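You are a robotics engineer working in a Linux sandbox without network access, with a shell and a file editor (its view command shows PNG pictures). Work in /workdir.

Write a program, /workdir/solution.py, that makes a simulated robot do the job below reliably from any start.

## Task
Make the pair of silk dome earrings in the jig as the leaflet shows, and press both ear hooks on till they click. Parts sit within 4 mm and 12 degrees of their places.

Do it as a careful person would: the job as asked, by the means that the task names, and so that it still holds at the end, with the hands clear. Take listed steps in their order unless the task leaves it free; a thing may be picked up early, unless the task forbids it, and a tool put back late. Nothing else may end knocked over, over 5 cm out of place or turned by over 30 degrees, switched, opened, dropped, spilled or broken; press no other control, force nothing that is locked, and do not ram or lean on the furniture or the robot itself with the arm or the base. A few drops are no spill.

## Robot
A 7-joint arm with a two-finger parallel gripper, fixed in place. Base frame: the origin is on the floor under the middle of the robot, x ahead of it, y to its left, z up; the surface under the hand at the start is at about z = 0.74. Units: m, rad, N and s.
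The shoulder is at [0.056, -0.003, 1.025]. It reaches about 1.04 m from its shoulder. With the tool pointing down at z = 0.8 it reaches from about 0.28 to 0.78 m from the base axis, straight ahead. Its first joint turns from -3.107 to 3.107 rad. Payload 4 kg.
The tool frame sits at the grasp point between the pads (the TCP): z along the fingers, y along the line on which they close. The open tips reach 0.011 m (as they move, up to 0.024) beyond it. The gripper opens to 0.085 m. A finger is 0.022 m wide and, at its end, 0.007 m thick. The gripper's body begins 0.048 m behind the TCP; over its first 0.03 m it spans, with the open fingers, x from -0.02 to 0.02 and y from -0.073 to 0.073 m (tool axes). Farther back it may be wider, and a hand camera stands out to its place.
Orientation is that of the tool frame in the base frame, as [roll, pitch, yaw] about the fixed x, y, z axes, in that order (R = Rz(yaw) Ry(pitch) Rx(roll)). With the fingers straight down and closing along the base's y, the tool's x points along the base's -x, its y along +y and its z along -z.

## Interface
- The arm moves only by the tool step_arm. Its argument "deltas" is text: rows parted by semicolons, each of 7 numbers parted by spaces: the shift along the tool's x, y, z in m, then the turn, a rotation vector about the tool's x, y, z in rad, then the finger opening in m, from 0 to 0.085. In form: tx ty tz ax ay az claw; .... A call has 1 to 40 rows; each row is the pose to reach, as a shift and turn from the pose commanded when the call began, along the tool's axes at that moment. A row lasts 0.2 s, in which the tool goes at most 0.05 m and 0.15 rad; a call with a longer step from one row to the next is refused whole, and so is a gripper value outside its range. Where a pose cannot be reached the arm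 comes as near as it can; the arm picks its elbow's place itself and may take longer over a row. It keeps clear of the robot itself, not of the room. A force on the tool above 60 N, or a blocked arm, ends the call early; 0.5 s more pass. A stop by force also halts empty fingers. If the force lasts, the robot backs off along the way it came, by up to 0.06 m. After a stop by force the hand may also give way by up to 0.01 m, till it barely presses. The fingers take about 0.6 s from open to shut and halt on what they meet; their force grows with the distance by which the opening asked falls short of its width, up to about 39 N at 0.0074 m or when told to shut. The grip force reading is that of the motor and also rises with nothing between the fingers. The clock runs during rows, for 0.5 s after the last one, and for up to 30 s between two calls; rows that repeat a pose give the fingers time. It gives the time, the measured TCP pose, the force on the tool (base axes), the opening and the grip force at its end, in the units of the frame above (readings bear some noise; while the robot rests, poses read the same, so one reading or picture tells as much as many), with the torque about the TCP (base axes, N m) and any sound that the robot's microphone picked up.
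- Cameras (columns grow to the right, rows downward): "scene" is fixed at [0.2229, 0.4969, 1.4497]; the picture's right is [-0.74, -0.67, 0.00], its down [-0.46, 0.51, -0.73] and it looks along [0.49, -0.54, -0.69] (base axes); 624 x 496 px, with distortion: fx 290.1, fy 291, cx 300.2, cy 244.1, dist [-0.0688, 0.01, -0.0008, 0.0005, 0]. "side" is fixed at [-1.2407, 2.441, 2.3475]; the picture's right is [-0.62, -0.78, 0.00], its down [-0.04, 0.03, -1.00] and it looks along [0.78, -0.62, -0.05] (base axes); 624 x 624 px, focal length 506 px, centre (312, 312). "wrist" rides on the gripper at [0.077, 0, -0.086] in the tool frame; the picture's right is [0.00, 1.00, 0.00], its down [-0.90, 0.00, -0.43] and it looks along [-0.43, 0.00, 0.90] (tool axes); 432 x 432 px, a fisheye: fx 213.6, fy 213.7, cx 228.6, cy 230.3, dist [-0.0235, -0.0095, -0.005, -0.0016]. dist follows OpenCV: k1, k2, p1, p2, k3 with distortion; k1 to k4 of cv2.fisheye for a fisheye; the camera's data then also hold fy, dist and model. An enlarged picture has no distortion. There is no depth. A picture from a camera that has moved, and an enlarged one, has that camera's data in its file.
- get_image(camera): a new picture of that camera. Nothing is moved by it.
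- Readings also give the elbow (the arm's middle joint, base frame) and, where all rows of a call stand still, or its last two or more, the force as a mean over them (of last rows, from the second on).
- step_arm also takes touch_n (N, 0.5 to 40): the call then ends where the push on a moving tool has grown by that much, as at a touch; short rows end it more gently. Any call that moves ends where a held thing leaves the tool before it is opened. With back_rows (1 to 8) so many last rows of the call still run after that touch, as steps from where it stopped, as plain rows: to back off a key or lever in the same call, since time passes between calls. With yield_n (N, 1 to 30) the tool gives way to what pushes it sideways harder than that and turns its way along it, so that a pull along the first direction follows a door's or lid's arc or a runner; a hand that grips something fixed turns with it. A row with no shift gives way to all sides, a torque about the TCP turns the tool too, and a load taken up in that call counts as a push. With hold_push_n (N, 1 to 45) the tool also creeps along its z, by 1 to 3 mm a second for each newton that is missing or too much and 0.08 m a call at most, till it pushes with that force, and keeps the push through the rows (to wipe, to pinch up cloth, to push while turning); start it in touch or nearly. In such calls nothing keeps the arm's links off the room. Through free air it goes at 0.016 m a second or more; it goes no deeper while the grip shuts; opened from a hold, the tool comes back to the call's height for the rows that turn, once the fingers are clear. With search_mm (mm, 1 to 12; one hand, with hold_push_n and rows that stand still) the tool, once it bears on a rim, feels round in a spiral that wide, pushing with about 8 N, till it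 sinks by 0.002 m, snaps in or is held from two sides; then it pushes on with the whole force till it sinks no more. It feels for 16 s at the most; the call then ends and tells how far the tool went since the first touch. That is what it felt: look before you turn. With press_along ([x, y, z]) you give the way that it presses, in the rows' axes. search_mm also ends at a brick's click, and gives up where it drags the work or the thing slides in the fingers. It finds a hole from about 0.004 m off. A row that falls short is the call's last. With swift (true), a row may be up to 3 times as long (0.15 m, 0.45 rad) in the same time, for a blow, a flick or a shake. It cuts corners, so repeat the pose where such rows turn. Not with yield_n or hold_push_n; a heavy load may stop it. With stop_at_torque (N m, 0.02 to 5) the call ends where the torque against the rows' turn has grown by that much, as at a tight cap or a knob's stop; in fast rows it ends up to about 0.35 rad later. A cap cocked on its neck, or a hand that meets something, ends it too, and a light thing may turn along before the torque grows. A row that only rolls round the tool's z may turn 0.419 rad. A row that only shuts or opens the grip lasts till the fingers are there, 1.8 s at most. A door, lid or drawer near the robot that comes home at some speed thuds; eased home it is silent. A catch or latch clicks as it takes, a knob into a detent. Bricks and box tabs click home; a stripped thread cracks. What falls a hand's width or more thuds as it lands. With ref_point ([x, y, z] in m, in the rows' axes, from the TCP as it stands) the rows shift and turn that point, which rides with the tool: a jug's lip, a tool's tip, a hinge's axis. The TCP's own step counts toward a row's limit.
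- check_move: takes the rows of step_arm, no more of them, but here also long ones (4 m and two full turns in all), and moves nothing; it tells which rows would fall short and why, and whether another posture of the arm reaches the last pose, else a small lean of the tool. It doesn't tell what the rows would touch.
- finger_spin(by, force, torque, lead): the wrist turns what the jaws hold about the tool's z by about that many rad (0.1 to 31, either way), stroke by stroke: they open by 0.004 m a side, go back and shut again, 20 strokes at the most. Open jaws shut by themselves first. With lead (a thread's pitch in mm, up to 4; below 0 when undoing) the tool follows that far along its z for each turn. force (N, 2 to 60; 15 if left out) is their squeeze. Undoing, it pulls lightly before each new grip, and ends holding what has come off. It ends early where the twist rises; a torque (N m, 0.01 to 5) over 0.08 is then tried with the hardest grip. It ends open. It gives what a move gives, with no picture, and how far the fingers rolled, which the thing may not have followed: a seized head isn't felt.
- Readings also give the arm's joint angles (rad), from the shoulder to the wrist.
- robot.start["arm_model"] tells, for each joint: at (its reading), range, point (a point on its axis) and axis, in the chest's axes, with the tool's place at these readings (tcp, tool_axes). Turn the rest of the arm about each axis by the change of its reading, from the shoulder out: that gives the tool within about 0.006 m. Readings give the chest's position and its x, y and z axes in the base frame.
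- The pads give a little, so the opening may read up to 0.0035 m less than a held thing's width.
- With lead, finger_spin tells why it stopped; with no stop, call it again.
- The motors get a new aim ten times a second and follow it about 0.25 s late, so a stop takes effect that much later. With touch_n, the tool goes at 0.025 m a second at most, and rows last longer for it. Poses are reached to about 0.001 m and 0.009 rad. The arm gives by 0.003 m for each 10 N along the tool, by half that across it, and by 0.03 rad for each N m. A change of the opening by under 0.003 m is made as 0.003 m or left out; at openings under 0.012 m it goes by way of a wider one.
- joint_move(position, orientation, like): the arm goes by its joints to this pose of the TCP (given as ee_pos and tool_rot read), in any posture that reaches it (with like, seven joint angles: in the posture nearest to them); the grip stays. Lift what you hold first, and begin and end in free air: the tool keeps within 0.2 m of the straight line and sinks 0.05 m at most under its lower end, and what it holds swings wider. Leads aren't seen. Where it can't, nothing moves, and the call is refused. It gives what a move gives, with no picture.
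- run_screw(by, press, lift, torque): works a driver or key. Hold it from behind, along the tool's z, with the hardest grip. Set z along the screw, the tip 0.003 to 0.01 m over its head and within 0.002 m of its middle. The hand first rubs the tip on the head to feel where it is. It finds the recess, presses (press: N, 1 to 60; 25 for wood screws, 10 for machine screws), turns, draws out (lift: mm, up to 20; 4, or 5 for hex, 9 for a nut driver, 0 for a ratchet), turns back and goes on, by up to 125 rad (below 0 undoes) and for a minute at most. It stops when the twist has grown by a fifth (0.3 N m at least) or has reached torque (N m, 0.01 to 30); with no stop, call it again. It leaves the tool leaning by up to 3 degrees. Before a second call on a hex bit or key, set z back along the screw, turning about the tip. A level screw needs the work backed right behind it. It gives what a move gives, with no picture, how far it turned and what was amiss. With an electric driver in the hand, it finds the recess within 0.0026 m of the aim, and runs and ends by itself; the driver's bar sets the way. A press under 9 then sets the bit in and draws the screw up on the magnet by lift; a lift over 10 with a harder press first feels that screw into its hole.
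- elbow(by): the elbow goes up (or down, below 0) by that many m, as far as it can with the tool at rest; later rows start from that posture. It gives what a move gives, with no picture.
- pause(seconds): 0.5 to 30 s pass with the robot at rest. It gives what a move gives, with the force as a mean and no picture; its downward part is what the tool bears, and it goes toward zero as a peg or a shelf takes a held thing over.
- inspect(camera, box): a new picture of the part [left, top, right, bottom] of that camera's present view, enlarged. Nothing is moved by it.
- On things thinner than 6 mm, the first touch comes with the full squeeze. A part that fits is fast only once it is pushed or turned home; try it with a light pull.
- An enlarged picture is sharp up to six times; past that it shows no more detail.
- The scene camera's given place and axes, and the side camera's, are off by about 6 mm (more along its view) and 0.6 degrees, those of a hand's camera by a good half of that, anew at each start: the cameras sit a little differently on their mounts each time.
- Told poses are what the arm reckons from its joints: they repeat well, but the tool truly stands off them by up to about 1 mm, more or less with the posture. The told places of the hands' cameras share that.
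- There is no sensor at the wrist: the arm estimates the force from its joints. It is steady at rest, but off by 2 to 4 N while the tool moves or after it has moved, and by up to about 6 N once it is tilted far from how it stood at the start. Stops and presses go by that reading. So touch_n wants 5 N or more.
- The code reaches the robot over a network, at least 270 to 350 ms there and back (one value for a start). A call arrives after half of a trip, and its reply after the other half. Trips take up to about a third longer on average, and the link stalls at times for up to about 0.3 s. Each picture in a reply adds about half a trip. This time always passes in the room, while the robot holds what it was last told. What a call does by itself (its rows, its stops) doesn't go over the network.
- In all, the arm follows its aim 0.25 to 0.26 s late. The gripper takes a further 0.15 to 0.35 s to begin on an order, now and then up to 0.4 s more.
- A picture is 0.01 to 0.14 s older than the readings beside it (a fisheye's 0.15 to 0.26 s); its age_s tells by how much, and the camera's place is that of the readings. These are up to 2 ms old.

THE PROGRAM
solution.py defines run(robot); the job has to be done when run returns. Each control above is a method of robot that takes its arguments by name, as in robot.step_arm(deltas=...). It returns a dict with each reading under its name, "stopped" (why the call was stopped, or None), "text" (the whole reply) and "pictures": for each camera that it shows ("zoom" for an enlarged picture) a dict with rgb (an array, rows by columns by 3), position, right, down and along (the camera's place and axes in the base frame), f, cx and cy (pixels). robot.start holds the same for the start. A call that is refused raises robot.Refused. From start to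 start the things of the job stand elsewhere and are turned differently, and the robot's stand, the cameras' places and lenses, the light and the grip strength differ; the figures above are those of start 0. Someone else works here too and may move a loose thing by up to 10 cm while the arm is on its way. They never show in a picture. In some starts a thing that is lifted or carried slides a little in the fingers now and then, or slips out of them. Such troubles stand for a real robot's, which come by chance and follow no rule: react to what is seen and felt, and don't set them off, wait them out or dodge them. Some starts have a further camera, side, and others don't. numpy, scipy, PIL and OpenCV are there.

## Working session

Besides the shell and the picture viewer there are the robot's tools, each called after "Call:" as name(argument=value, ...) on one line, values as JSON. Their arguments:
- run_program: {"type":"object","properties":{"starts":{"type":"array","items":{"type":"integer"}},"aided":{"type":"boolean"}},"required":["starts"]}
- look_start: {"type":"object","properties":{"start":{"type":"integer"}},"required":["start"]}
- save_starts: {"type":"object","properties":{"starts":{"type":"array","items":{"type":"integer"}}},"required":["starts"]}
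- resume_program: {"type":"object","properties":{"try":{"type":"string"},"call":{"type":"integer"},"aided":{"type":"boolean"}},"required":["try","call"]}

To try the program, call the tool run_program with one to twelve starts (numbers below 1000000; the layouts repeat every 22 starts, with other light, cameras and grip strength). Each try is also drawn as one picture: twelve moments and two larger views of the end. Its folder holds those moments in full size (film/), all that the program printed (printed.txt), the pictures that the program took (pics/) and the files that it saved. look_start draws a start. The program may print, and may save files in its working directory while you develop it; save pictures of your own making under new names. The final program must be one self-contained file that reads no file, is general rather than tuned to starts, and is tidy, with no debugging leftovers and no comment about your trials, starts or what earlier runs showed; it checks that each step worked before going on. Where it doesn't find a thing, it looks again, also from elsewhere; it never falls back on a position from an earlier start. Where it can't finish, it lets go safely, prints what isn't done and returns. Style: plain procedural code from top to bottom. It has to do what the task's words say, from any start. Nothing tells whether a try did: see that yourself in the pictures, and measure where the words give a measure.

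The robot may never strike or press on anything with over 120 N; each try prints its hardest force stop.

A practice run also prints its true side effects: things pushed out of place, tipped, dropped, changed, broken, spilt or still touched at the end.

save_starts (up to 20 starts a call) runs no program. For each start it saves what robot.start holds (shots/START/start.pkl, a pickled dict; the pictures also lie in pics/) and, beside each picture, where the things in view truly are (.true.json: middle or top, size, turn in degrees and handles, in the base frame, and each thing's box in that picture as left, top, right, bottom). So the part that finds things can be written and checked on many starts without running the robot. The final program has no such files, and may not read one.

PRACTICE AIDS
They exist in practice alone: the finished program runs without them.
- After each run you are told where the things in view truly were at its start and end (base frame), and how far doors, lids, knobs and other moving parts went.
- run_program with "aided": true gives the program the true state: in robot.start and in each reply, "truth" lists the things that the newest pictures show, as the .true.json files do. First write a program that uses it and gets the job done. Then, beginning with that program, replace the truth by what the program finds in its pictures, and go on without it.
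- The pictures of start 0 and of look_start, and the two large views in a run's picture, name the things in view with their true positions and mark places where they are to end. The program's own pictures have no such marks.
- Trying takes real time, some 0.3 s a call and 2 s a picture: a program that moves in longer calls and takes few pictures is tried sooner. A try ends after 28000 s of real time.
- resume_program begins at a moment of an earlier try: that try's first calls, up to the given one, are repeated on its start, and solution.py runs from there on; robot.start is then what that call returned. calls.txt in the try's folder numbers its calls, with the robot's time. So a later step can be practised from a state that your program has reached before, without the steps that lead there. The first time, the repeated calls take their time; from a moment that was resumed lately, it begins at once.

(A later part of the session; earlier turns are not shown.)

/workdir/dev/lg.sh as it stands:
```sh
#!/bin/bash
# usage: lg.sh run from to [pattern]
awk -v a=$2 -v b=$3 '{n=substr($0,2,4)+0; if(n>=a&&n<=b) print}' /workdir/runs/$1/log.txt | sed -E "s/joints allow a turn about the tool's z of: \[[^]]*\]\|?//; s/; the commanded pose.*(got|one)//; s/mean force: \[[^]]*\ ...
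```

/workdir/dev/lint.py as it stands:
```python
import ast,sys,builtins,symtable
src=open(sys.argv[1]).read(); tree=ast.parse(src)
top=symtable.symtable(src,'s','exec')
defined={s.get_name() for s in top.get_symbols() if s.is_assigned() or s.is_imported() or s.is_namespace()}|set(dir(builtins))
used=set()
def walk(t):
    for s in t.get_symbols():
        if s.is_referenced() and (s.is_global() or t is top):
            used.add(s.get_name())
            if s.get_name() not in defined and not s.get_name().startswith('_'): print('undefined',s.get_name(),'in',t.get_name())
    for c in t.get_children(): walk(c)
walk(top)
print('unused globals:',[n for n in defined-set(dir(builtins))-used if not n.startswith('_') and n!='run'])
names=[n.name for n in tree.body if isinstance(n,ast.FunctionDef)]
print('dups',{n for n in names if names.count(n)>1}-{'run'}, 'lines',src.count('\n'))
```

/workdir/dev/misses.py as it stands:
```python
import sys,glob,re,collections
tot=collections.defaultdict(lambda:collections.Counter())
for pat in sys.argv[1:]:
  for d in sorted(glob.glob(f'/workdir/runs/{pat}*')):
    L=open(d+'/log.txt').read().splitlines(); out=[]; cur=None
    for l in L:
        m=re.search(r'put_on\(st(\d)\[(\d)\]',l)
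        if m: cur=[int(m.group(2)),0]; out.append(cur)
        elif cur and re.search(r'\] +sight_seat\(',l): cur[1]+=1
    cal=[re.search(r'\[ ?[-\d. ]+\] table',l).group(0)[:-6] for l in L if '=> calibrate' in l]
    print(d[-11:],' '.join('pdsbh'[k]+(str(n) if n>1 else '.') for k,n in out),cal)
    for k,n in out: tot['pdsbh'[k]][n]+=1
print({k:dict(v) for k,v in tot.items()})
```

View /tmp/a.png

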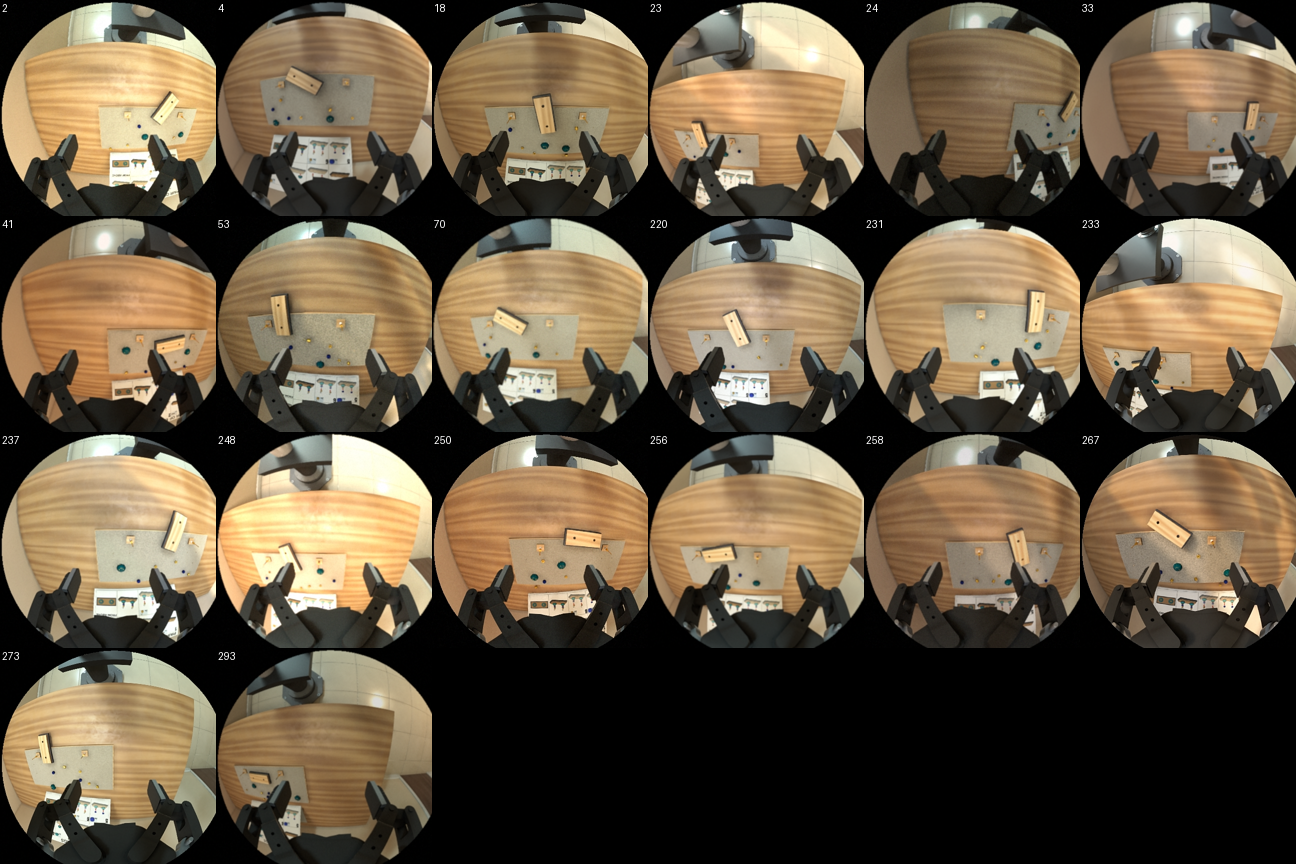

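```bash
cd /workdir && cat dev/build.sh && wc -l dev/src/*.py solution.py
```

```text
#!/bin/bash
cd /workdir
if [ "$1" = final ]; then cat dev/src/*.py > solution.py; else cat dev/src/*.py dev/wrap.py $1 > solution.py; fi
python dev/lint.py solution.py
    77 dev/src/10_head.py
   115 dev/src/15_parts.py
   225 dev/src/20_arm.py
   116 dev/src/30_camera.py
   268 dev/src/40_vision.py
   229 dev/src/50_table.py
   143 dev/src/60_find.py
   374 dev/src/70_handle.py
   362 dev/src/80_build.py
  2015 solution.py
  3924 total
```

```bash
cd /workdir && cat dev/src/10_*.py dev/src/20_*.py
```

```text
"""Makes the pair of silk dome earrings: pins, domes, spacers, beads and ear hooks, in that order.

Everything is found with the wrist camera. Parts are located by fitting their outlines to pairs of
enlarged pictures, grasps and paths are checked against a simple model of hand and table, and every
step is looked at before the next one begins.
"""
from itertools import product
from types import SimpleNamespace

import cv2
import numpy as np
from scipy import ndimage
from scipy.optimize import least_squares
from scipy.spatial.transform import Rotation

MM = 0.001
UP = np.array([0.0, 0.0, 1.0])

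S = SimpleNamespace()  # what is known of the robot and the table; filled in by run()


class Setback(Exception):
    """A step did not work out and has to be tried again."""


# ---------------------------------------------------------------- geometry

def unit(v):
    return np.asarray(v, float) / max(np.linalg.norm(v), 1e-12)


def turn(vector):
    return Rotation.from_rotvec(vector).as_matrix()


def turn_vector(R):
    return Rotation.from_matrix(R).as_rotvec()


def about_z(angle):
    c, s = np.cos(angle), np.sin(angle)
    return np.array([[c, -s, 0], [s, c, 0], [0, 0, 1]])


def about_y(angle):
    c, s = np.cos(angle), np.sin(angle)
    return np.array([[c, 0, s], [0, 1, 0], [-s, 0, c]])


def wrap(angle):
    return (angle + np.pi) % (2 * np.pi) - np.pi


def heading(v):
    return np.arctan2(v[1], v[0])


def angle_between(a, b):
    return np.arctan2(np.linalg.norm(np.cross(a, b)), np.dot(a, b))


def shortest_turn(a, b):
    """Rotation vector that takes direction a to direction b."""
    axis = np.cross(a, b)
    if np.linalg.norm(axis) < 1e-9:
        axis = np.cross(a, [0.6, 0.8, 0.1])
    return unit(axis) * angle_between(a, b)


def flat_distance(a, b):
    return np.hypot(a[0] - b[0], a[1] - b[1])


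def hand(side, tilt=0.0, roll=0.0):
    """Tool orientation with the camera towards heading `side`; a positive tilt lifts the camera."""
    return about_z(side) @ about_y(-tilt) @ turn([roll, 0, 0]) @ np.diag([1.0, -1.0, -1.0])


# ---------------------------------------------------------------- the arm and what it must not touch

def measure_arm(start):
    """Shoulder and link lengths, from the arm model."""
    model = start["arm_model"]
    points = np.array(model["point"])
    S.shoulder = np.array(start["chest position"]) + [points[0, 0], points[0, 1], points[1, 2]]
    S.upper_arm = np.linalg.norm(points[3] - points[1])
    S.forearm = np.linalg.norm(points[5] - points[3])
    S.hand_length = np.linalg.norm(np.array(model["tcp"]) - points[5])


def wrist_reach(p, R):
    return p - S.hand_length * R[:, 2] - S.shoulder


def joints_for(p, R):
    """Joint angles of the elbow-up posture that comes nearest to a tool pose."""
    w, a, b = wrist_reach(p, R), S.upper_arm, S.forearm
    elbow = np.arccos(np.clip((w @ w - a * a - b * b) / (2 * a * b), -1, 1))
    lift = np.arctan2(np.hypot(w[0], w[1]), w[2]) - np.arctan2(b * np.sin(elbow), a + b * np.cos(elbow))
    M = (about_z(heading(w)) @ about_y(lift + elbow)).T @ R @ about_z(np.pi)
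    return np.array([heading(w), lift, 0.0, elbow, -np.arctan2(M[1, 2], M[0, 2]),
                     np.arccos(np.clip(M[2, 2], -1, 1)), -np.arctan2(M[2, 1], -M[2, 0])])


def pose_for(q):
    """The tool pose at these joint angles."""
    upper, fore = about_z(q[0]) @ about_y(q[1]), about_z(q[0]) @ about_y(q[1] + q[3])
    R = fore @ about_z(-q[4]) @ about_y(q[5]) @ about_z(np.pi - q[6])
    return S.shoulder + S.upper_arm * upper[:, 2] + S.forearm * fore[:, 2] + S.hand_length * R[:, 2], R


def reachable(p, R, slack=0.0):
    """Whether the pose is well inside the arm's range; slack from 0 to 1 gives up the reserve."""
    q = joints_for(p, R)
    reach = np.linalg.norm(wrist_reach(p, R))
    return (0.29 - 0.02 * slack < reach < S.upper_arm + S.forearm - 0.022 + 0.012 * slack
            and abs(q[4]) < 1.7 + 0.5 * slack and 0.3 - 0.15 * slack < q[5] < 1.92 + 0.08 * slack
            and abs(q[6]) < 2.9 + 0.15 * slack)


def tip_reach(opening):
    """How far the finger tips lie beyond the TCP; they swing on an arc."""
    return np.sqrt(0.0571 ** 2 - (opening / 2 - 0.0049) ** 2) - 0.0330


def grid(xs, ys, zs, radius):
    return [(x, y, z, radius) for x in xs for y in ys for z in zs]


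def hand_spheres(opening):
    """The hand as spheres (x, y, z, radius) in the tool frame."""
    tip, half, spheres = tip_reach(opening), opening / 2, []
    for s in (1, -1):
        pad = s * (half + np.array([0, 0.0035, 0.007]))
        spheres += grid(np.linspace(-0.011, 0.011, 7), pad, [tip], 0)
        spheres += grid([-0.011, 0, 0.011], pad[::2], tip - np.array([0.004, 0.008, 0.014, 0.022]), 0)
        spheres += grid([-0.007, 0.007], [s * (half + 0.009)], tip - np.array([0.014, 0.024]), 0.006)
        spheres += grid([0], [s * (half + 0.014)], [tip - 0.04], 0.016)
        spheres += grid([0], [s * (0.04 + 0.3 * half)], [-0.045, -0.07], 0.02)
    spheres += grid([0], [0], [-0.09, -0.12], 0.043) + grid([0], [0], [-0.16, -0.21, -0.26, -0.31], 0.05)
    spheres += grid([0.082], [0], [-0.097], 0.022) + grid([0.058], [-0.028, 0, 0.028], [-0.16], 0.026)
    spheres += grid([-0.047], [-0.015, 0.015], [-0.095, -0.115], 0.017)
    return np.array(spheres)


def solid(centre, half=(0, 0, 0), R=np.eye(3), radius=0.0):
    """An obstacle: a box with rounded edges."""
    return np.r_[centre, half, R.ravel(), radius]


def distances(points, solids):
    """Distance of every point from every solid."""
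    solids = np.asarray(solids)
    axes = solids[:, 6:15].reshape(-1, 3, 3)
    q = np.abs((points[None] - solids[:, None, :3]) @ axes) - solids[:, None, 3:6]
    return np.linalg.norm(np.maximum(q, 0), axis=2) + np.minimum(q.max(axis=2), 0) - solids[:, 15:]


def clearance(p, R, spheres, solids):
    return (distances(spheres[:, :3] @ R.T + p, solids) - spheres[:, 3]).min()


def placed_spheres(part):
    spheres = KINDS[part.kind].spheres
    return np.c_[placed(spheres[:, :3], part), spheres[:, 3]]


def moving_spheres():
    """The hand together with what it holds."""
    return np.vstack([hand_spheres(S.width)] + ([placed_spheres(S.held)] if S.held else []))


# ---------------------------------------------------------------- moving

def note(reply):
    S.reading = np.array(reply["ee_pos"], float)
    S.p = S.reading + S.reading_error
    S.R = Rotation.from_euler("xyz", reply["tool_rot"]).as_matrix()
    S.width, S.force = reply["grip_width"], np.array(reply.get("mean force", reply["force"]), float)
    S.clicks += any(row.startswith("heard") and ("snap" in row or "click" in row) for row in reply["text"].split("\n"))
    return reply


def lean_and_side(R):
    lean = shortest_turn(-UP, R[:, 2])
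    return lean, heading(turn(-lean) @ R[:, 0])


def wrist_swing(p0, R0, p1, R1):
    """The turn about the vertical between two poses that keeps the last joint inside its range."""
    q = joints_for(p1, R1) - joints_for(p0, R0)
    return q[0] + q[6] + wrap(lean_and_side(R1)[1] - lean_and_side(R0)[1] - q[0] - q[6])


def line(p0, R0, p1, R1, step):
    """Poses on the straight way to a goal, at most `step` apart."""
    (lean0, side0), (lean1, _) = lean_and_side(R0), lean_and_side(R1)
    swing = wrist_swing(p0, R0, p1, R1)
    count = max(np.linalg.norm(p1 - p0) / step, (abs(swing) + np.linalg.norm(lean1 - lean0)) / 0.14, 1)
    return [(p0 + f * (p1 - p0), turn(lean0 + f * (lean1 - lean0)) @ hand(side0 + f * swing))
            for f in np.linspace(0, 1, int(np.ceil(count)) + 1)[1:]]


def curve(p0, R0, p1, R1, step):
    """Poses on the way to a goal on which all joints turn evenly."""
    def poses(count):
        return [pose_for(q) for q in np.linspace(joints_for(p0, R0), joints_for(p1, R1), count + 1)]

    rough = poses(20)
    longest = max(max(np.linalg.norm(b[0] - a[0]) / step, np.linalg.norm(turn_vector(a[1].T @ b[1])) / 0.135)
                  for a, b in zip(rough, rough[1:]))
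    return poses(int(20 * longest) + 1)[1:-1] + [(p1, R1)]


def follow(poses, **options):
    """Moves through the poses, one to a row, and returns the last reply."""
    p0, R0 = S.p, S.R
    for first in range(0, len(poses), 40):
        batch = poses[first:first + 40]
        rows = [np.r_[R0.T @ (p - p0), turn_vector(R0.T @ R), S.opening] for p, R in batch]
        text = "; ".join(" ".join(f"{v:.5f}" for v in row) for row in rows)
        reply = note(S.robot.step_arm(deltas=text, **options))
        p0, R0 = batch[-1]
        if reply["stopped"] or np.linalg.norm(S.p - p0) > 0.015:
            break
    return reply


def glide(p=None, R=None, step=0.04, rest=0, **options):
    """Moves straight to a pose and rests there for some rows."""
    poses = line(S.p, S.R, S.p if p is None else p, S.R if R is None else R, step)
    return follow(poses + poses[-1:] * rest, **options)


def set_fingers(opening):
    S.opening = float(np.clip(opening, 0, 0.085))
    for _ in range(3):
        if not glide(rest=2)["stopped"]:
            break


def swing_to(p, R):
    """Goes to a pose in free air by the joints, into the elbow-up posture."""
    note(S.robot.joint_move(position=p.tolist(), orientation=Rotation.from_matrix(R).as_euler("xyz").tolist(),
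                            like=joints_for(p, R).tolist()))


def within_reach(p, R):
    """The point, drawn towards the robot or pushed away from it until the arm reaches it."""
    for _ in range(40):
        w = wrist_reach(p, R)
        if 0.31 < np.linalg.norm(w) < S.upper_arm + S.forearm - 0.025:
            break
        p = p + 0.005 * unit([w[0], w[1], 0]) * (1 if np.linalg.norm(w) < 0.5 else -1)
    return p


def routes(p0, R0, p1, R1):
    """Ways to a pose as lists of legs (shape, position, orientation), the most direct first."""
    yield [(line, p1, R1)]
    for z in max(p0[2], p1[2]) + np.array([0, 0.02, 0.045, 0.08, 0.13]):
        rise, over = within_reach(np.r_[p0[:2], z], R0), within_reach(np.r_[p1[:2], z], R1)
        for shape in (line, curve):
            yield [(line, rise, R0), (shape, over, R1), (line, p1, R1)]


def trace(route, step):
    """The poses along a route, with a short rest at each corner."""
    poses = [(S.p, S.R)]
    for shape, p, R in route:
        if np.linalg.norm(p - poses[-1][0]) > 1e-6 or not np.allclose(R, poses[-1][1]):
            poses += poses[-1:] * 2 * (len(poses) > 1) + shape(*poses[-1], p, R, step)
    return poses[1:] or poses


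def free_route(p, R):
    """The most direct route on which the arm stays in its range and the hand keeps its distance, or None."""
    spheres, solids = moving_spheres(), obstacles()
    ends = [(end, clearance(*end, spheres, solids) - 0.002) for end in ((S.p, S.R), (p, R))]
    cramped = not reachable(S.p, S.R, 1)

    def free(q, Q):
        away = [np.linalg.norm(q - end[0]) + 0.05 * np.linalg.norm(Q - end[1]) for end, _ in ends]
        margin = min(0.012, *(room + 0.3 * max(d - 0.05, 0) for (_, room), d in zip(ends, away)))
        return (reachable(q, Q, 1) or cramped and away[0] < 0.12) and clearance(q, Q, spheres, solids) > margin

    return next((route for route in routes(S.p, S.R, p, R) if all(free(*at) for at in trace(route, 0.008))), None)


def travel(p, R, rest=0):
    """Goes to a pose by a free route."""
    for _ in range(3):
        route = free_route(p, R)
        if route is None:
            raise Setback("there is no free way")
        poses = trace(route, 0.03 if S.held else 0.045)
        reply = follow(poses + poses[-1:] * rest)
        if not check_hold(reply):
            break
    if np.linalg.norm(S.p - p) > 0.008 or np.linalg.norm(S.R - R) > 0.1:
        raise Setback("the arm did not arrive")
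```

Call:
run_program(starts=[248,2,207,268,293,237,258,267,250,35,41,220], aided=false)

```text
start 248: the program ran to its end; ended at 842 s after 465 calls; force stops 0; side effects: none; picture: runs/032_start248/film.png
truly, at the start (base frame, m): earring jig middle [0.59, 0.022, 0.762], turned 17.0 degrees; pearl drop pin middle [0.6, 0.16, 0.783], turned -90.0 degrees; silk dome middle [0.66, 0.162, 0.761], turned 130.0 degrees; silk bead middle [0.723, 0.231, 0.758], turned 3.0 degrees; pearl drop pin middle [0.6, -0.11, 0.783], turned -90.0 degrees; silk dome middle [0.713, -0.017, 0.761], turned -111.0 degrees
truly, at the end (base frame, m): earring jig middle [0.465, 0.026, 0.751], turned 90.0 degrees; silk dome middle [0.465, -0.013, 0.775], turned 131.0 degrees; stone spacer middle [0.464, 0.066, 0.789], turned 169.0 degrees; silk bead middle [0.465, -0.013, 0.8], turned -55.0 degrees; silk dome middle [0.465, 0.066, 0.775], turned -98.0 degrees; stone spacer middle [0.465, -0.014, 0.789], turned -175.0 degrees; silk bead middle [0.465, 0.066, 0.8], turned -154.0 degrees; ear hook middle [0.465, 0.065, 0.822], turned -90.0 degrees; ear hook middle [0.465, -0.015, 0.822], turned -90.0 degrees; earring board middle [0.685, 0.025, 0.749], turned -90.0 degrees
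t=841 calls=465 cpu=39 [5, 5] 9:the board is not to be seen

start 2: the program ran to its end; ended at 957 s after 498 calls; force stops 0; side effects: none; picture: runs/032_start2/film.png
truly, at the start (base frame, m): earring jig middle [0.515, 0.113, 0.762], turned 145.0 degrees; pearl drop pin middle [0.55, 0.21, 0.783], turned -90.0 degrees; silk dome middle [0.671, 0.258, 0.761], turned -96.0 degrees; stone spacer middle [0.723, -0.048, 0.755], turned 155.0 degrees; silk bead middle [0.748, 0.159, 0.758], turned 95.0 degrees; pearl drop pin middle [0.55, -0.06, 0.783], turned -90.0 degrees; silk dome middle [0.671, 0.036, 0.761], turned 32.0 degrees; stone spacer middle [0.733, 0.067, 0.755], turned -44.0 degrees; silk bead middle [0.608, -0.002, 0.758], turned -134.0 degrees; ear hook middle [0.697, 0.213, 0.757], turned 60.0 degrees; ear hook middle [0.754, -0.131, 0.757], turned 115.0 degrees; earring board middle [0.635, 0.075, 0.749], turned -90.0 degrees
truly, at the end (base frame, m): earring jig middle [0.413, 0.095, 0.751], turned 90.0 degrees; silk dome middle [0.413, 0.055, 0.775], turned -65.0 degrees; stone spacer middle [0.413, 0.055, 0.789], turned 156.0 degrees; silk bead middle [0.413, 0.135, 0.8], turned 103.0 degrees; silk dome middle [0.413, 0.135, 0.775], turned 46.0 degrees; stone spacer middle [0.413, 0.135, 0.789], turned -56.0 degrees; silk bead middle [0.413, 0.055, 0.8], turned -143.0 degrees; ear hook middle [0.413, 0.054, 0.822], turned -89.0 degrees; ear hook middle [0.413, 0.134, 0.822], turned -90.0 degrees; earring board middle [0.635, 0.075, 0.749], turned -90.0 degrees
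t=956 calls=498 cpu=39 [5, 5] 81:the pin was jammed and has to be gripped anew

start 207: the program ran to its end; ended at 836 s after 437 calls; force stops 0; side effects: none; picture: runs/032_start207/film.png
truly, at the start (base frame, m): earring jig middle [0.569, -0.195, 0.762], turned -180.0 degrees; pearl drop pin middle [0.6, 0.01, 0.783], turned -90.0 degrees; silk dome middle [0.8, -0.217, 0.761], turned -81.0 degrees; stone spacer middle [0.761, 0.012, 0.755], turned 155.0 degrees; silk bead middle [0.74, -0.031, 0.758], turned 57.0 degrees; pearl drop pin middle [0.6, -0.26, 0.783], turned -90.0 degrees; silk dome middle [0.786, -0.067, 0.761], turned 90.0 degrees; stone spacer middle [0.692, -0.025, 0.755], turned 0.0 degrees; silk bead middle [0.701, -0.181, 0.758], turned -29.0 degrees; ear hook middle [0.771, 0.05, 0.757], turned -77.0 degrees; ear hook middle [0.666, -0.111, 0.757], turned -14.0 degrees
truly, at the end (base frame, m): earring jig middle [0.461, -0.102, 0.751], turned -90.0 degrees; silk dome middle [0.461, -0.062, 0.775], turned -117.0 degrees; stone spacer middle [0.461, -0.062, 0.789], turned 125.0 degrees; silk bead middle [0.46, -0.061, 0.8], turned 66.0 degrees; silk dome middle [0.461, -0.142, 0.775], turned 48.0 degrees; stone spacer middle [0.46, -0.142, 0.789], turned 2.0 degrees; silk bead middle [0.461, -0.142, 0.8], turned -42.0 degrees; ear hook middle [0.461, -0.063, 0.822], turned -91.0 degrees; ear hook middle [0.461, -0.143, 0.822], turned -91.0 degrees; earring board middle [0.685, -0.125, 0.749], turned -90.0 degrees
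t=835 calls=437 cpu=39 [5, 5]

start 268: the program ran to its end; ended at 866 s after 453 calls; force stops 0; side effects: none; picture: runs/032_start268/film.png
truly, at the start (base frame, m): earring jig middle [0.49, 0.043, 0.762], turned -121.0 degrees; pearl drop pin middle [0.5, 0.21, 0.783], turned -90.0 degrees; silk dome middle [0.664, 0.147, 0.761], turned -26.0 degrees; stone spacer middle [0.659, 0.247, 0.755], turned 177.0 degrees; silk bead middle [0.66, -0.047, 0.758], turned 103.0 degrees; pearl drop pin middle [0.5, -0.06, 0.783], turned -90.0 degrees; silk dome middle [0.687, -0.126, 0.761], turned -43.0 degrees; silk bead middle [0.614, -0.125, 0.758], turned 114.0 degrees; ear hook middle [0.564, -0.067, 0.757], turned -140.0 degrees; ear hook middle [0.612, 0.152, 0.757], turned -125.0 degrees
truly, at the end (base frame, m): earring jig middle [0.394, 0.038, 0.751], turned -91.0 degrees; silk dome middle [0.394, -0.002, 0.775], turned -38.0 degrees; stone spacer middle [0.394, 0.078, 0.789], turned -167.0 degrees; silk bead middle [0.394, 0.078, 0.8], turned 118.0 degrees; silk dome middle [0.395, 0.078, 0.775], turned -30.0 degrees; stone spacer middle [0.394, -0.002, 0.789], turned -151.0 degrees; silk bead middle [0.394, -0.002, 0.8], turned 52.0 degrees; ear hook middle [0.394, -0.003, 0.822], turned -91.0 degrees; ear hook middle [0.395, 0.076, 0.822], turned -92.0 degrees; earring board middle [0.585, 0.073, 0.749], turned -90.0 degrees; earring leaflet middle [0.87, 0.039, 0.873], turned -91.0 degrees
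t=866 calls=453 cpu=39 [5, 5] 273:the bead slipped out

start 293: the program ran to its end; ended at 1906 s after 1190 calls; force stops 0; side effects: none; picture: runs/032_start293/film.png
truly, at the start (base frame, m): earring jig middle [0.633, -0.091, 0.762], turned 87.0 degrees; pearl drop pin middle [0.6, 0.06, 0.783], turned -90.0 degrees; silk dome middle [0.759, 0.123, 0.761], turned 91.0 degrees; silk bead middle [0.745, -0.065, 0.758], turned 174.0 degrees; pearl drop pin middle [0.6, -0.21, 0.783], turned -90.0 degrees; silk dome middle [0.703, -0.172, 0.761], turned 83.0 degrees; stone spacer middle [0.753, -0.279, 0.755], turned 37.0 degrees; silk bead middle [0.778, -0.087, 0.758], turned 96.0 degrees; ear hook middle [0.752, -0.135, 0.757], turned -19.0 degrees
truly, at the end (base frame, m): earring jig middle [0.633, -0.091, 0.762], turned 87.0 degrees; silk dome middle [0.635, -0.051, 0.786], turned 74.0 degrees; stone spacer middle [0.631, -0.131, 0.8], turned -157.0 degrees; silk bead middle [0.631, -0.131, 0.811], turned -168.0 degrees; silk dome middle [0.631, -0.131, 0.786], turned 68.0 degrees; silk bead middle [0.635, -0.051, 0.811], turned 159.0 degrees; ear hook middle [0.631, -0.132, 0.833], turned -92.0 degrees; ear hook middle [0.816, -0.142, 0.754], turned -135.0 degrees; earring board middle [0.685, -0.075, 0.749], turned -90.0 degrees
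Not done: earring 2 still lacks the hook (no hook is to be seen).
t=1905 calls=1190 cpu=88 [5, 4] 366:no hook is to be seen; 426:no hook is to be seen; 486:no hook is to be seen; 546:no hook is to be seen; 606:no hook is to be seen; 666:no hook is to be seen; 726:no hook is to be seen; 786:no hook is to be seen; 846:no hook is to be seen; 906:no hook is to be seen; 966:no hook is to be seen; 1026:no hook is to be seen; 1086:no hook is to be seen; 1146:no hook is to be seen

start 237: the program ran to its end; ended at 820 s after 433 calls; force stops 0; side effects: none; picture: runs/032_start237/film.png
truly, at the start (base frame, m): earring jig middle [0.514, 0.01, 0.762], turned 163.0 degrees; pearl drop pin middle [0.55, 0.11, 0.783], turned -90.0 degrees; silk dome middle [0.745, -0.032, 0.761], turned -47.0 degrees; stone spacer middle [0.65, 0.054, 0.755], turned 30.0 degrees; silk bead middle [0.71, 0.123, 0.758], turned -1.0 degrees; pearl drop pin middle [0.55, -0.16, 0.783], turned -90.0 degrees; silk dome middle [0.669, -0.189, 0.761], turned 56.0 degrees; silk bead middle [0.743, -0.109, 0.758], turned -119.0 degrees; ear hook middle [0.728, 0.176, 0.757], turned -150.0 degrees; ear hook middle [0.775, 0.029, 0.748], turned 174.0 degrees; earring board middle [0.635, -0.025, 0.749], turned -90.0 degrees
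truly, at the end (base frame, m): earring jig middle [0.428, 0.014, 0.751], turned 90.0 degrees; silk dome middle [0.428, 0.054, 0.775], turned -64.0 degrees; silk bead middle [0.428, -0.025, 0.8], turned -28.0 degrees; silk dome middle [0.428, -0.026, 0.775], turned 56.0 degrees; stone spacer middle [0.427, 0.055, 0.789], turned -90.0 degrees; silk bead middle [0.428, 0.054, 0.8], turned -110.0 degrees; ear hook middle [0.428, -0.027, 0.822], turned -92.0 degrees; ear hook middle [0.428, 0.053, 0.822], turned -90.0 degrees; earring board middle [0.635, -0.025, 0.749], turned -90.0 degrees
t=819 calls=433 cpu=35 [5, 5]

start 258: the program ran to its end; ended at 1118 s after 603 calls; force stops 0; side effects: none; picture: runs/032_start258/film.png
truly, at the start (base frame, m): earring jig middle [0.589, -0.062, 0.762], turned -157.0 degrees; pearl drop pin middle [0.6, 0.06, 0.783], turned -90.0 degrees; silk dome middle [0.739, -0.015, 0.761], turned 157.0 degrees; silk bead middle [0.776, 0.143, 0.758], turned -45.0 degrees; pearl drop pin middle [0.6, -0.21, 0.783], turned -90.0 degrees; silk dome middle [0.756, -0.078, 0.761], turned -41.0 degrees; silk bead middle [0.754, -0.284, 0.758], turned 28.0 degrees; earring board middle [0.685, -0.075, 0.749], turned -90.0 degrees
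truly, at the end (base frame, m): earring jig middle [0.465, -0.054, 0.751], turned -90.0 degrees; silk dome middle [0.465, -0.094, 0.775], turned -164.0 degrees; silk bead middle [0.464, -0.014, 0.8], turned -30.0 degrees; silk dome middle [0.464, -0.014, 0.775], turned -28.0 degrees; stone spacer middle [0.464, -0.015, 0.789], turned 111.0 degrees; silk bead middle [0.464, -0.094, 0.8], turned 41.0 degrees; ear hook middle [0.465, -0.096, 0.822], turned -90.0 degrees; ear hook middle [0.464, -0.016, 0.822], turned -91.0 degrees; earring board middle [0.685, -0.075, 0.749], turned -90.0 degrees
t=1118 calls=603 cpu=50 [5, 5] 80:the pin slipped out; 110:the pin is not in its place

start 267: the program ran to its end; ended at 850 s after 458 calls; force stops 0; side effects: none; picture: runs/032_start267/film.png
truly, at the start (base frame, m): earring jig middle [0.556, -0.033, 0.761], turned -126.0 degrees; pearl drop pin middle [0.6, 0.11, 0.783], turned -90.0 degrees; silk dome middle [0.744, 0.189, 0.761], turned -85.0 degrees; silk bead middle [0.795, 0.189, 0.758], turned -172.0 degrees; pearl drop pin middle [0.6, -0.16, 0.783], turned -90.0 degrees; silk dome middle [0.71, -0.015, 0.761], turned -113.0 degrees; silk bead middle [0.739, -0.091, 0.758], turned 163.0 degrees; ear hook middle [0.791, -0.05, 0.757], turned 60.0 degrees; earring board middle [0.685, -0.025, 0.749], turned -90.0 degrees; earring leaflet middle [0.959, 0.06, 0.873], turned -95.0 degrees
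truly, at the end (base frame, m): earring jig middle [0.464, -0.026, 0.751], turned -90.0 degrees; silk dome middle [0.464, 0.014, 0.775], turned -104.0 degrees; stone spacer middle [0.463, 0.014, 0.789], turned -89.0 degrees; silk bead middle [0.464, 0.014, 0.8], turned 165.0 degrees; silk dome middle [0.464, -0.066, 0.775], turned -108.0 degrees; silk bead middle [0.465, -0.067, 0.8], turned 176.0 degrees; ear hook middle [0.464, -0.068, 0.822], turned -91.0 degrees; ear hook middle [0.464, 0.012, 0.822], turned -90.0 degrees; earring board middle [0.685, -0.025, 0.749], turned -90.0 degrees
t=849 calls=458 cpu=40 [5, 5]

start 250: the program ran to its end; ended at 887 s after 482 calls; force stops 0; side effects: none; picture: runs/032_start250/film.png
truly, at the start (base frame, m): earring jig middle [0.511, 0.052, 0.761], turned 85.0 degrees; pearl drop pin middle [0.55, 0.16, 0.783], turned -90.0 degrees; silk dome middle [0.63, -0.025, 0.761], turned 174.0 degrees; silk dome middle [0.697, -0.141, 0.761], turned 89.0 degrees; earring board middle [0.635, 0.025, 0.749], turned -90.0 degrees
truly, at the end (base frame, m): earring jig middle [0.416, 0.048, 0.751], turned 90.0 degrees; silk dome middle [0.416, 0.008, 0.775], turned 175.0 degrees; silk dome middle [0.416, 0.088, 0.775], turned 98.0 degrees; stone spacer middle [0.415, 0.088, 0.789], turned -140.0 degrees; silk bead middle [0.416, 0.088, 0.8], turned -15.0 degrees; ear hook middle [0.416, 0.007, 0.822], turned -92.0 degrees; ear hook middle [0.416, 0.087, 0.822], turned -90.0 degrees; earring board middle [0.635, 0.025, 0.749], turned -90.0 degrees
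t=886 calls=482 cpu=38 [5, 5] 52:the jig slipped out; 189:the dome is no longer where it was

start 35: the program ran to its end; ended at 794 s after 415 calls; force stops 0; side effects: none; picture: runs/032_start35/film.png
truly, at the start (base frame, m): earring jig middle [0.544, 0.113, 0.762], turned 105.0 degrees; pearl drop pin middle [0.5, 0.21, 0.783], turned -90.0 degrees; silk dome middle [0.566, -0.097, 0.761], turned -70.0 degrees; stone spacer middle [0.658, 0.29, 0.755], turned -89.0 degrees; silk bead middle [0.732, 0.219, 0.747], turned 21.0 degrees; pearl drop pin middle [0.5, -0.06, 0.783], turned -90.0 degrees; silk dome middle [0.667, 0.138, 0.761], turned 133.0 degrees; stone spacer middle [0.665, 0.071, 0.755], turned 131.0 degrees; silk bead middle [0.618, -0.015, 0.758], turned -158.0 degrees; ear hook middle [0.62, 0.083, 0.757], turned 151.0 degrees; earring board middle [0.585, 0.075, 0.749], turned -90.0 degrees; earring leaflet middle [0.863, 0.064, 0.873], turned -91.0 degrees
truly, at the end (base frame, m): earring jig middle [0.544, 0.113, 0.762], turned 105.0 degrees; silk dome middle [0.554, 0.075, 0.786], turned -74.0 degrees; stone spacer middle [0.555, 0.075, 0.8], turned -95.0 degrees; silk bead middle [0.534, 0.152, 0.811], turned -8.0 degrees; silk dome middle [0.533, 0.152, 0.786], turned 126.0 degrees; stone spacer middle [0.533, 0.152, 0.8], turned 130.0 degrees; silk bead middle [0.554, 0.075, 0.811], turned -167.0 degrees; ear hook middle [0.555, 0.073, 0.833], turned -75.0 degrees; ear hook middle [0.534, 0.151, 0.833], turned -74.0 degrees; earring board middle [0.585, 0.075, 0.749], turned -90.0 degrees; earring leaflet middle [0.863, 0.064, 0.873], turned -91.0 degrees
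t=794 calls=415 cpu=34 [5, 5]

start 41: the program ran to its end; ended at 865 s after 478 calls; force stops 0; side effects: none; picture: runs/032_start41/film.png
truly, at the start (base frame, m): earring jig middle [0.532, -0.017, 0.762], turned 101.0 degrees; pearl drop pin middle [0.5, 0.11, 0.783], turned -90.0 degrees; silk dome middle [0.585, 0.11, 0.761], turned -120.0 degrees; silk bead middle [0.69, 0.137, 0.758], turned 24.0 degrees; pearl drop pin middle [0.5, -0.16, 0.783], turned -90.0 degrees; silk dome middle [0.556, -0.21, 0.761], turned 19.0 degrees; stone spacer middle [0.648, 0.057, 0.755], turned 42.0 degrees; silk bead middle [0.689, -0.104, 0.758], turned -12.0 degrees; ear hook middle [0.719, 0.174, 0.754], turned -102.0 degrees; earring board middle [0.585, -0.025, 0.749], turned -90.0 degrees
truly, at the end (base frame, m): earring jig middle [0.532, -0.017, 0.762], turned 101.0 degrees; silk dome middle [0.525, 0.022, 0.786], turned -100.0 degrees; stone spacer middle [0.525, 0.023, 0.8], turned 119.0 degrees; silk bead middle [0.539, -0.056, 0.811], turned 15.0 degrees; silk dome middle [0.539, -0.056, 0.786], turned 10.0 degrees; silk bead middle [0.525, 0.023, 0.811], turned -11.0 degrees; ear hook middle [0.525, 0.021, 0.833], turned -77.0 degrees; ear hook middle [0.54, -0.057, 0.833], turned -80.0 degrees; earring board middle [0.585, -0.025, 0.749], turned -90.0 degrees; earring leaflet middle [0.85, -0.054, 0.873], turned -85.0 degrees
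t=864 calls=478 cpu=39 [5, 5] 158:the dome slipped out; 184:the dome is not in its place

start 220: the program ran to its end; ended at 1036 s after 571 calls; force stops 0; side effects: none; picture: runs/032_start220/film.png
truly, at the start (base frame, m): earring jig middle [0.557, -0.009, 0.761], turned 22.0 degrees; pearl drop pin middle [0.6, 0.11, 0.783], turned -90.0 degrees; silk dome middle [0.787, -0.206, 0.761], turned -74.0 degrees; silk bead middle [0.772, -0.058, 0.758], turned 173.0 degrees; pearl drop pin middle [0.6, -0.16, 0.783], turned -90.0 degrees; silk dome middle [0.777, -0.115, 0.761], turned 40.0 degrees; silk bead middle [0.686, -0.15, 0.758], turned -19.0 degrees; ear hook middle [0.743, -0.174, 0.757], turned 29.0 degrees; earring board middle [0.685, -0.025, 0.749], turned -90.0 degrees
truly, at the end (base frame, m): earring jig middle [0.463, 0.023, 0.751], turned 24.0 degrees; silk dome middle [0.5, 0.039, 0.775], turned -88.0 degrees; stone spacer middle [0.5, 0.04, 0.789], turned 36.0 degrees; silk bead middle [0.5, 0.039, 0.8], turned -167.0 degrees; silk dome middle [0.426, 0.007, 0.775], turned 86.0 degrees; silk bead middle [0.427, 0.008, 0.8], turned 6.0 degrees; ear hook middle [0.498, 0.039, 0.822], turned -157.0 degrees; ear hook middle [0.425, 0.007, 0.822], turned -157.0 degrees; earring board middle [0.685, -0.025, 0.749], turned -90.0 degrees
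t=1035 calls=571 cpu=54 [5, 5] 74:the pin slipped out; 104:the pin is not in its place
```

```bash
cd /workdir; python dev/misses.py 032; W=220 dev/lg.sh 032_start293 300 430 | head -150
```

```text
/032_start2 p. p. d. d. s. s. b. b. h. h. ['[ 0.6 -3.   2.5 -3.1  6.  -5.9]']
32_start207 p. p. d. d. s. s. b. b. h. h. ['[ 0.6  0.7 -4.6 -2.4  5.9 -4. ]']
32_start220 p. p. p. d. d. s. s. b. b. h. h. ['[-0.3  2.6 11.8 -4.4 -0.7  4.1]']
32_start237 p. p. d. d. s. s. b. b. h. h. ['[-0.3 -4.1 -1.6  6.7 -7.2 -0.3]']
32_start248 p. p. d. d. s. s. b. b. h. h. ['[ 0.4  1.3 -3.5 -0.4  8.9 -1.7]']
32_start250 p. p. d. d. s. s. b. b. h. h. ['[-4.1 -0.9  1.7 -2.1  5.6 -1.1]']
32_start258 p. p. p. d. d. s. s. b. b. h. h. ['[ 1.9  1.7 -3.1 -0.7  2.  -1.5]']
32_start267 p. p. d. d. s. s. b. b. h. h. ['[-0.4  1.9 -1.1  1.  -2.2  5.2]']
32_start268 p. p. d. d. s. s. b. b. h. h. ['[-1.2  0.4  3.5  3.7  3.6 -7.4]']
32_start293 p. p. d. d. s. s. b. b. h. ['[ 2.4  0.4  8.3 -0.1  0.4 -2.1]']
032_start35 p. p. d. d. s. s. b. b. h. h. ['[ 2.   3.3 -3.3  2.2 -2.4 -0.4]']
032_start41 p. p. d. d. d. s. s. b. b. h. h. ['[ 2.  -1.6  0.6 -0.6 -1.5  4.3]']
{'p': {1: 26}, 'd': {1: 25}, 's': {1: 24}, 'b': {1: 24}, 'h': {1: 23}}
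300 => take_hold -> None (1.9,0.0,25.2) slant50.0 m0.00 w12.8 room hook(754.7,-120.4,756.7) tilt92.4 ax-110 x-20 
301 measure_grip() -> None (1.9,-0.1,25.2) slant50.0 m0.79 w12.8 room hook(754.8,-120.3,756.8) tilt92.4 ax-110 x-19 
304 put_on(st0[4])
308 measure_pin(st0[4], [2]) -> True pin(631.0,-130.7,762.3) tilt0.3 ax54 x-15 m0.95 
310 look_in_hand() -> 0.0002 (2.1,-0.0,25.2) slant49.3 m0.73 w12.8 room hook(630.7,-130.5,839.3) tilt1.3 ax58 x-63 
313 * step_arm {'touch_n': 7} (642.5,-113.4,834.7) F [0.2, -1.1, 6.0] w12.8 
315 review(st0[4])
319 seen_on_pin([2], st0[4], hook) -> hook(631.5,-131.0,819.5) tilt0.1 ax149 x-49 m0.86  
319 => review -> None hook(631.5,-131.0,819.5) tilt0.1 ax149 x-49 m0.86 rise 2.2 
319 fetch(hook, st1[4])
323 look_at -> spacer(817.3,-140.7,742.6) tilt0.0 ax0 x0 m0.66 table 0.7391 clutter 0 
323 survey(False)
336 => survey -> None spacer(817.3,-140.7,742.6) 
336 survey(True)
366 => survey -> None spacer(817.3,-140.7,742.6) cpu1.8
366 !! find: Setback no hook is to be seen
366 back_off()
368 locate_jig()
372 => locate_jig -> None jig(632.9,-90.8,749.7) tilt0.4 ax31 x87 m0.52 
372 survey()
384 => survey -> None spacer(817.3,-140.7,742.6) 
384 fetch(hook, st1[4])
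384 survey(False)
396 => survey -> None spacer(817.3,-140.7,742.6) 
396 survey(True)
426 => survey -> None spacer(817.3,-140.7,742.6) blue(626.5,-118.5,758.1) cpu2.0
426 !! find: Setback no hook is to be seen
426 back_off()
428 locate_jig()
```

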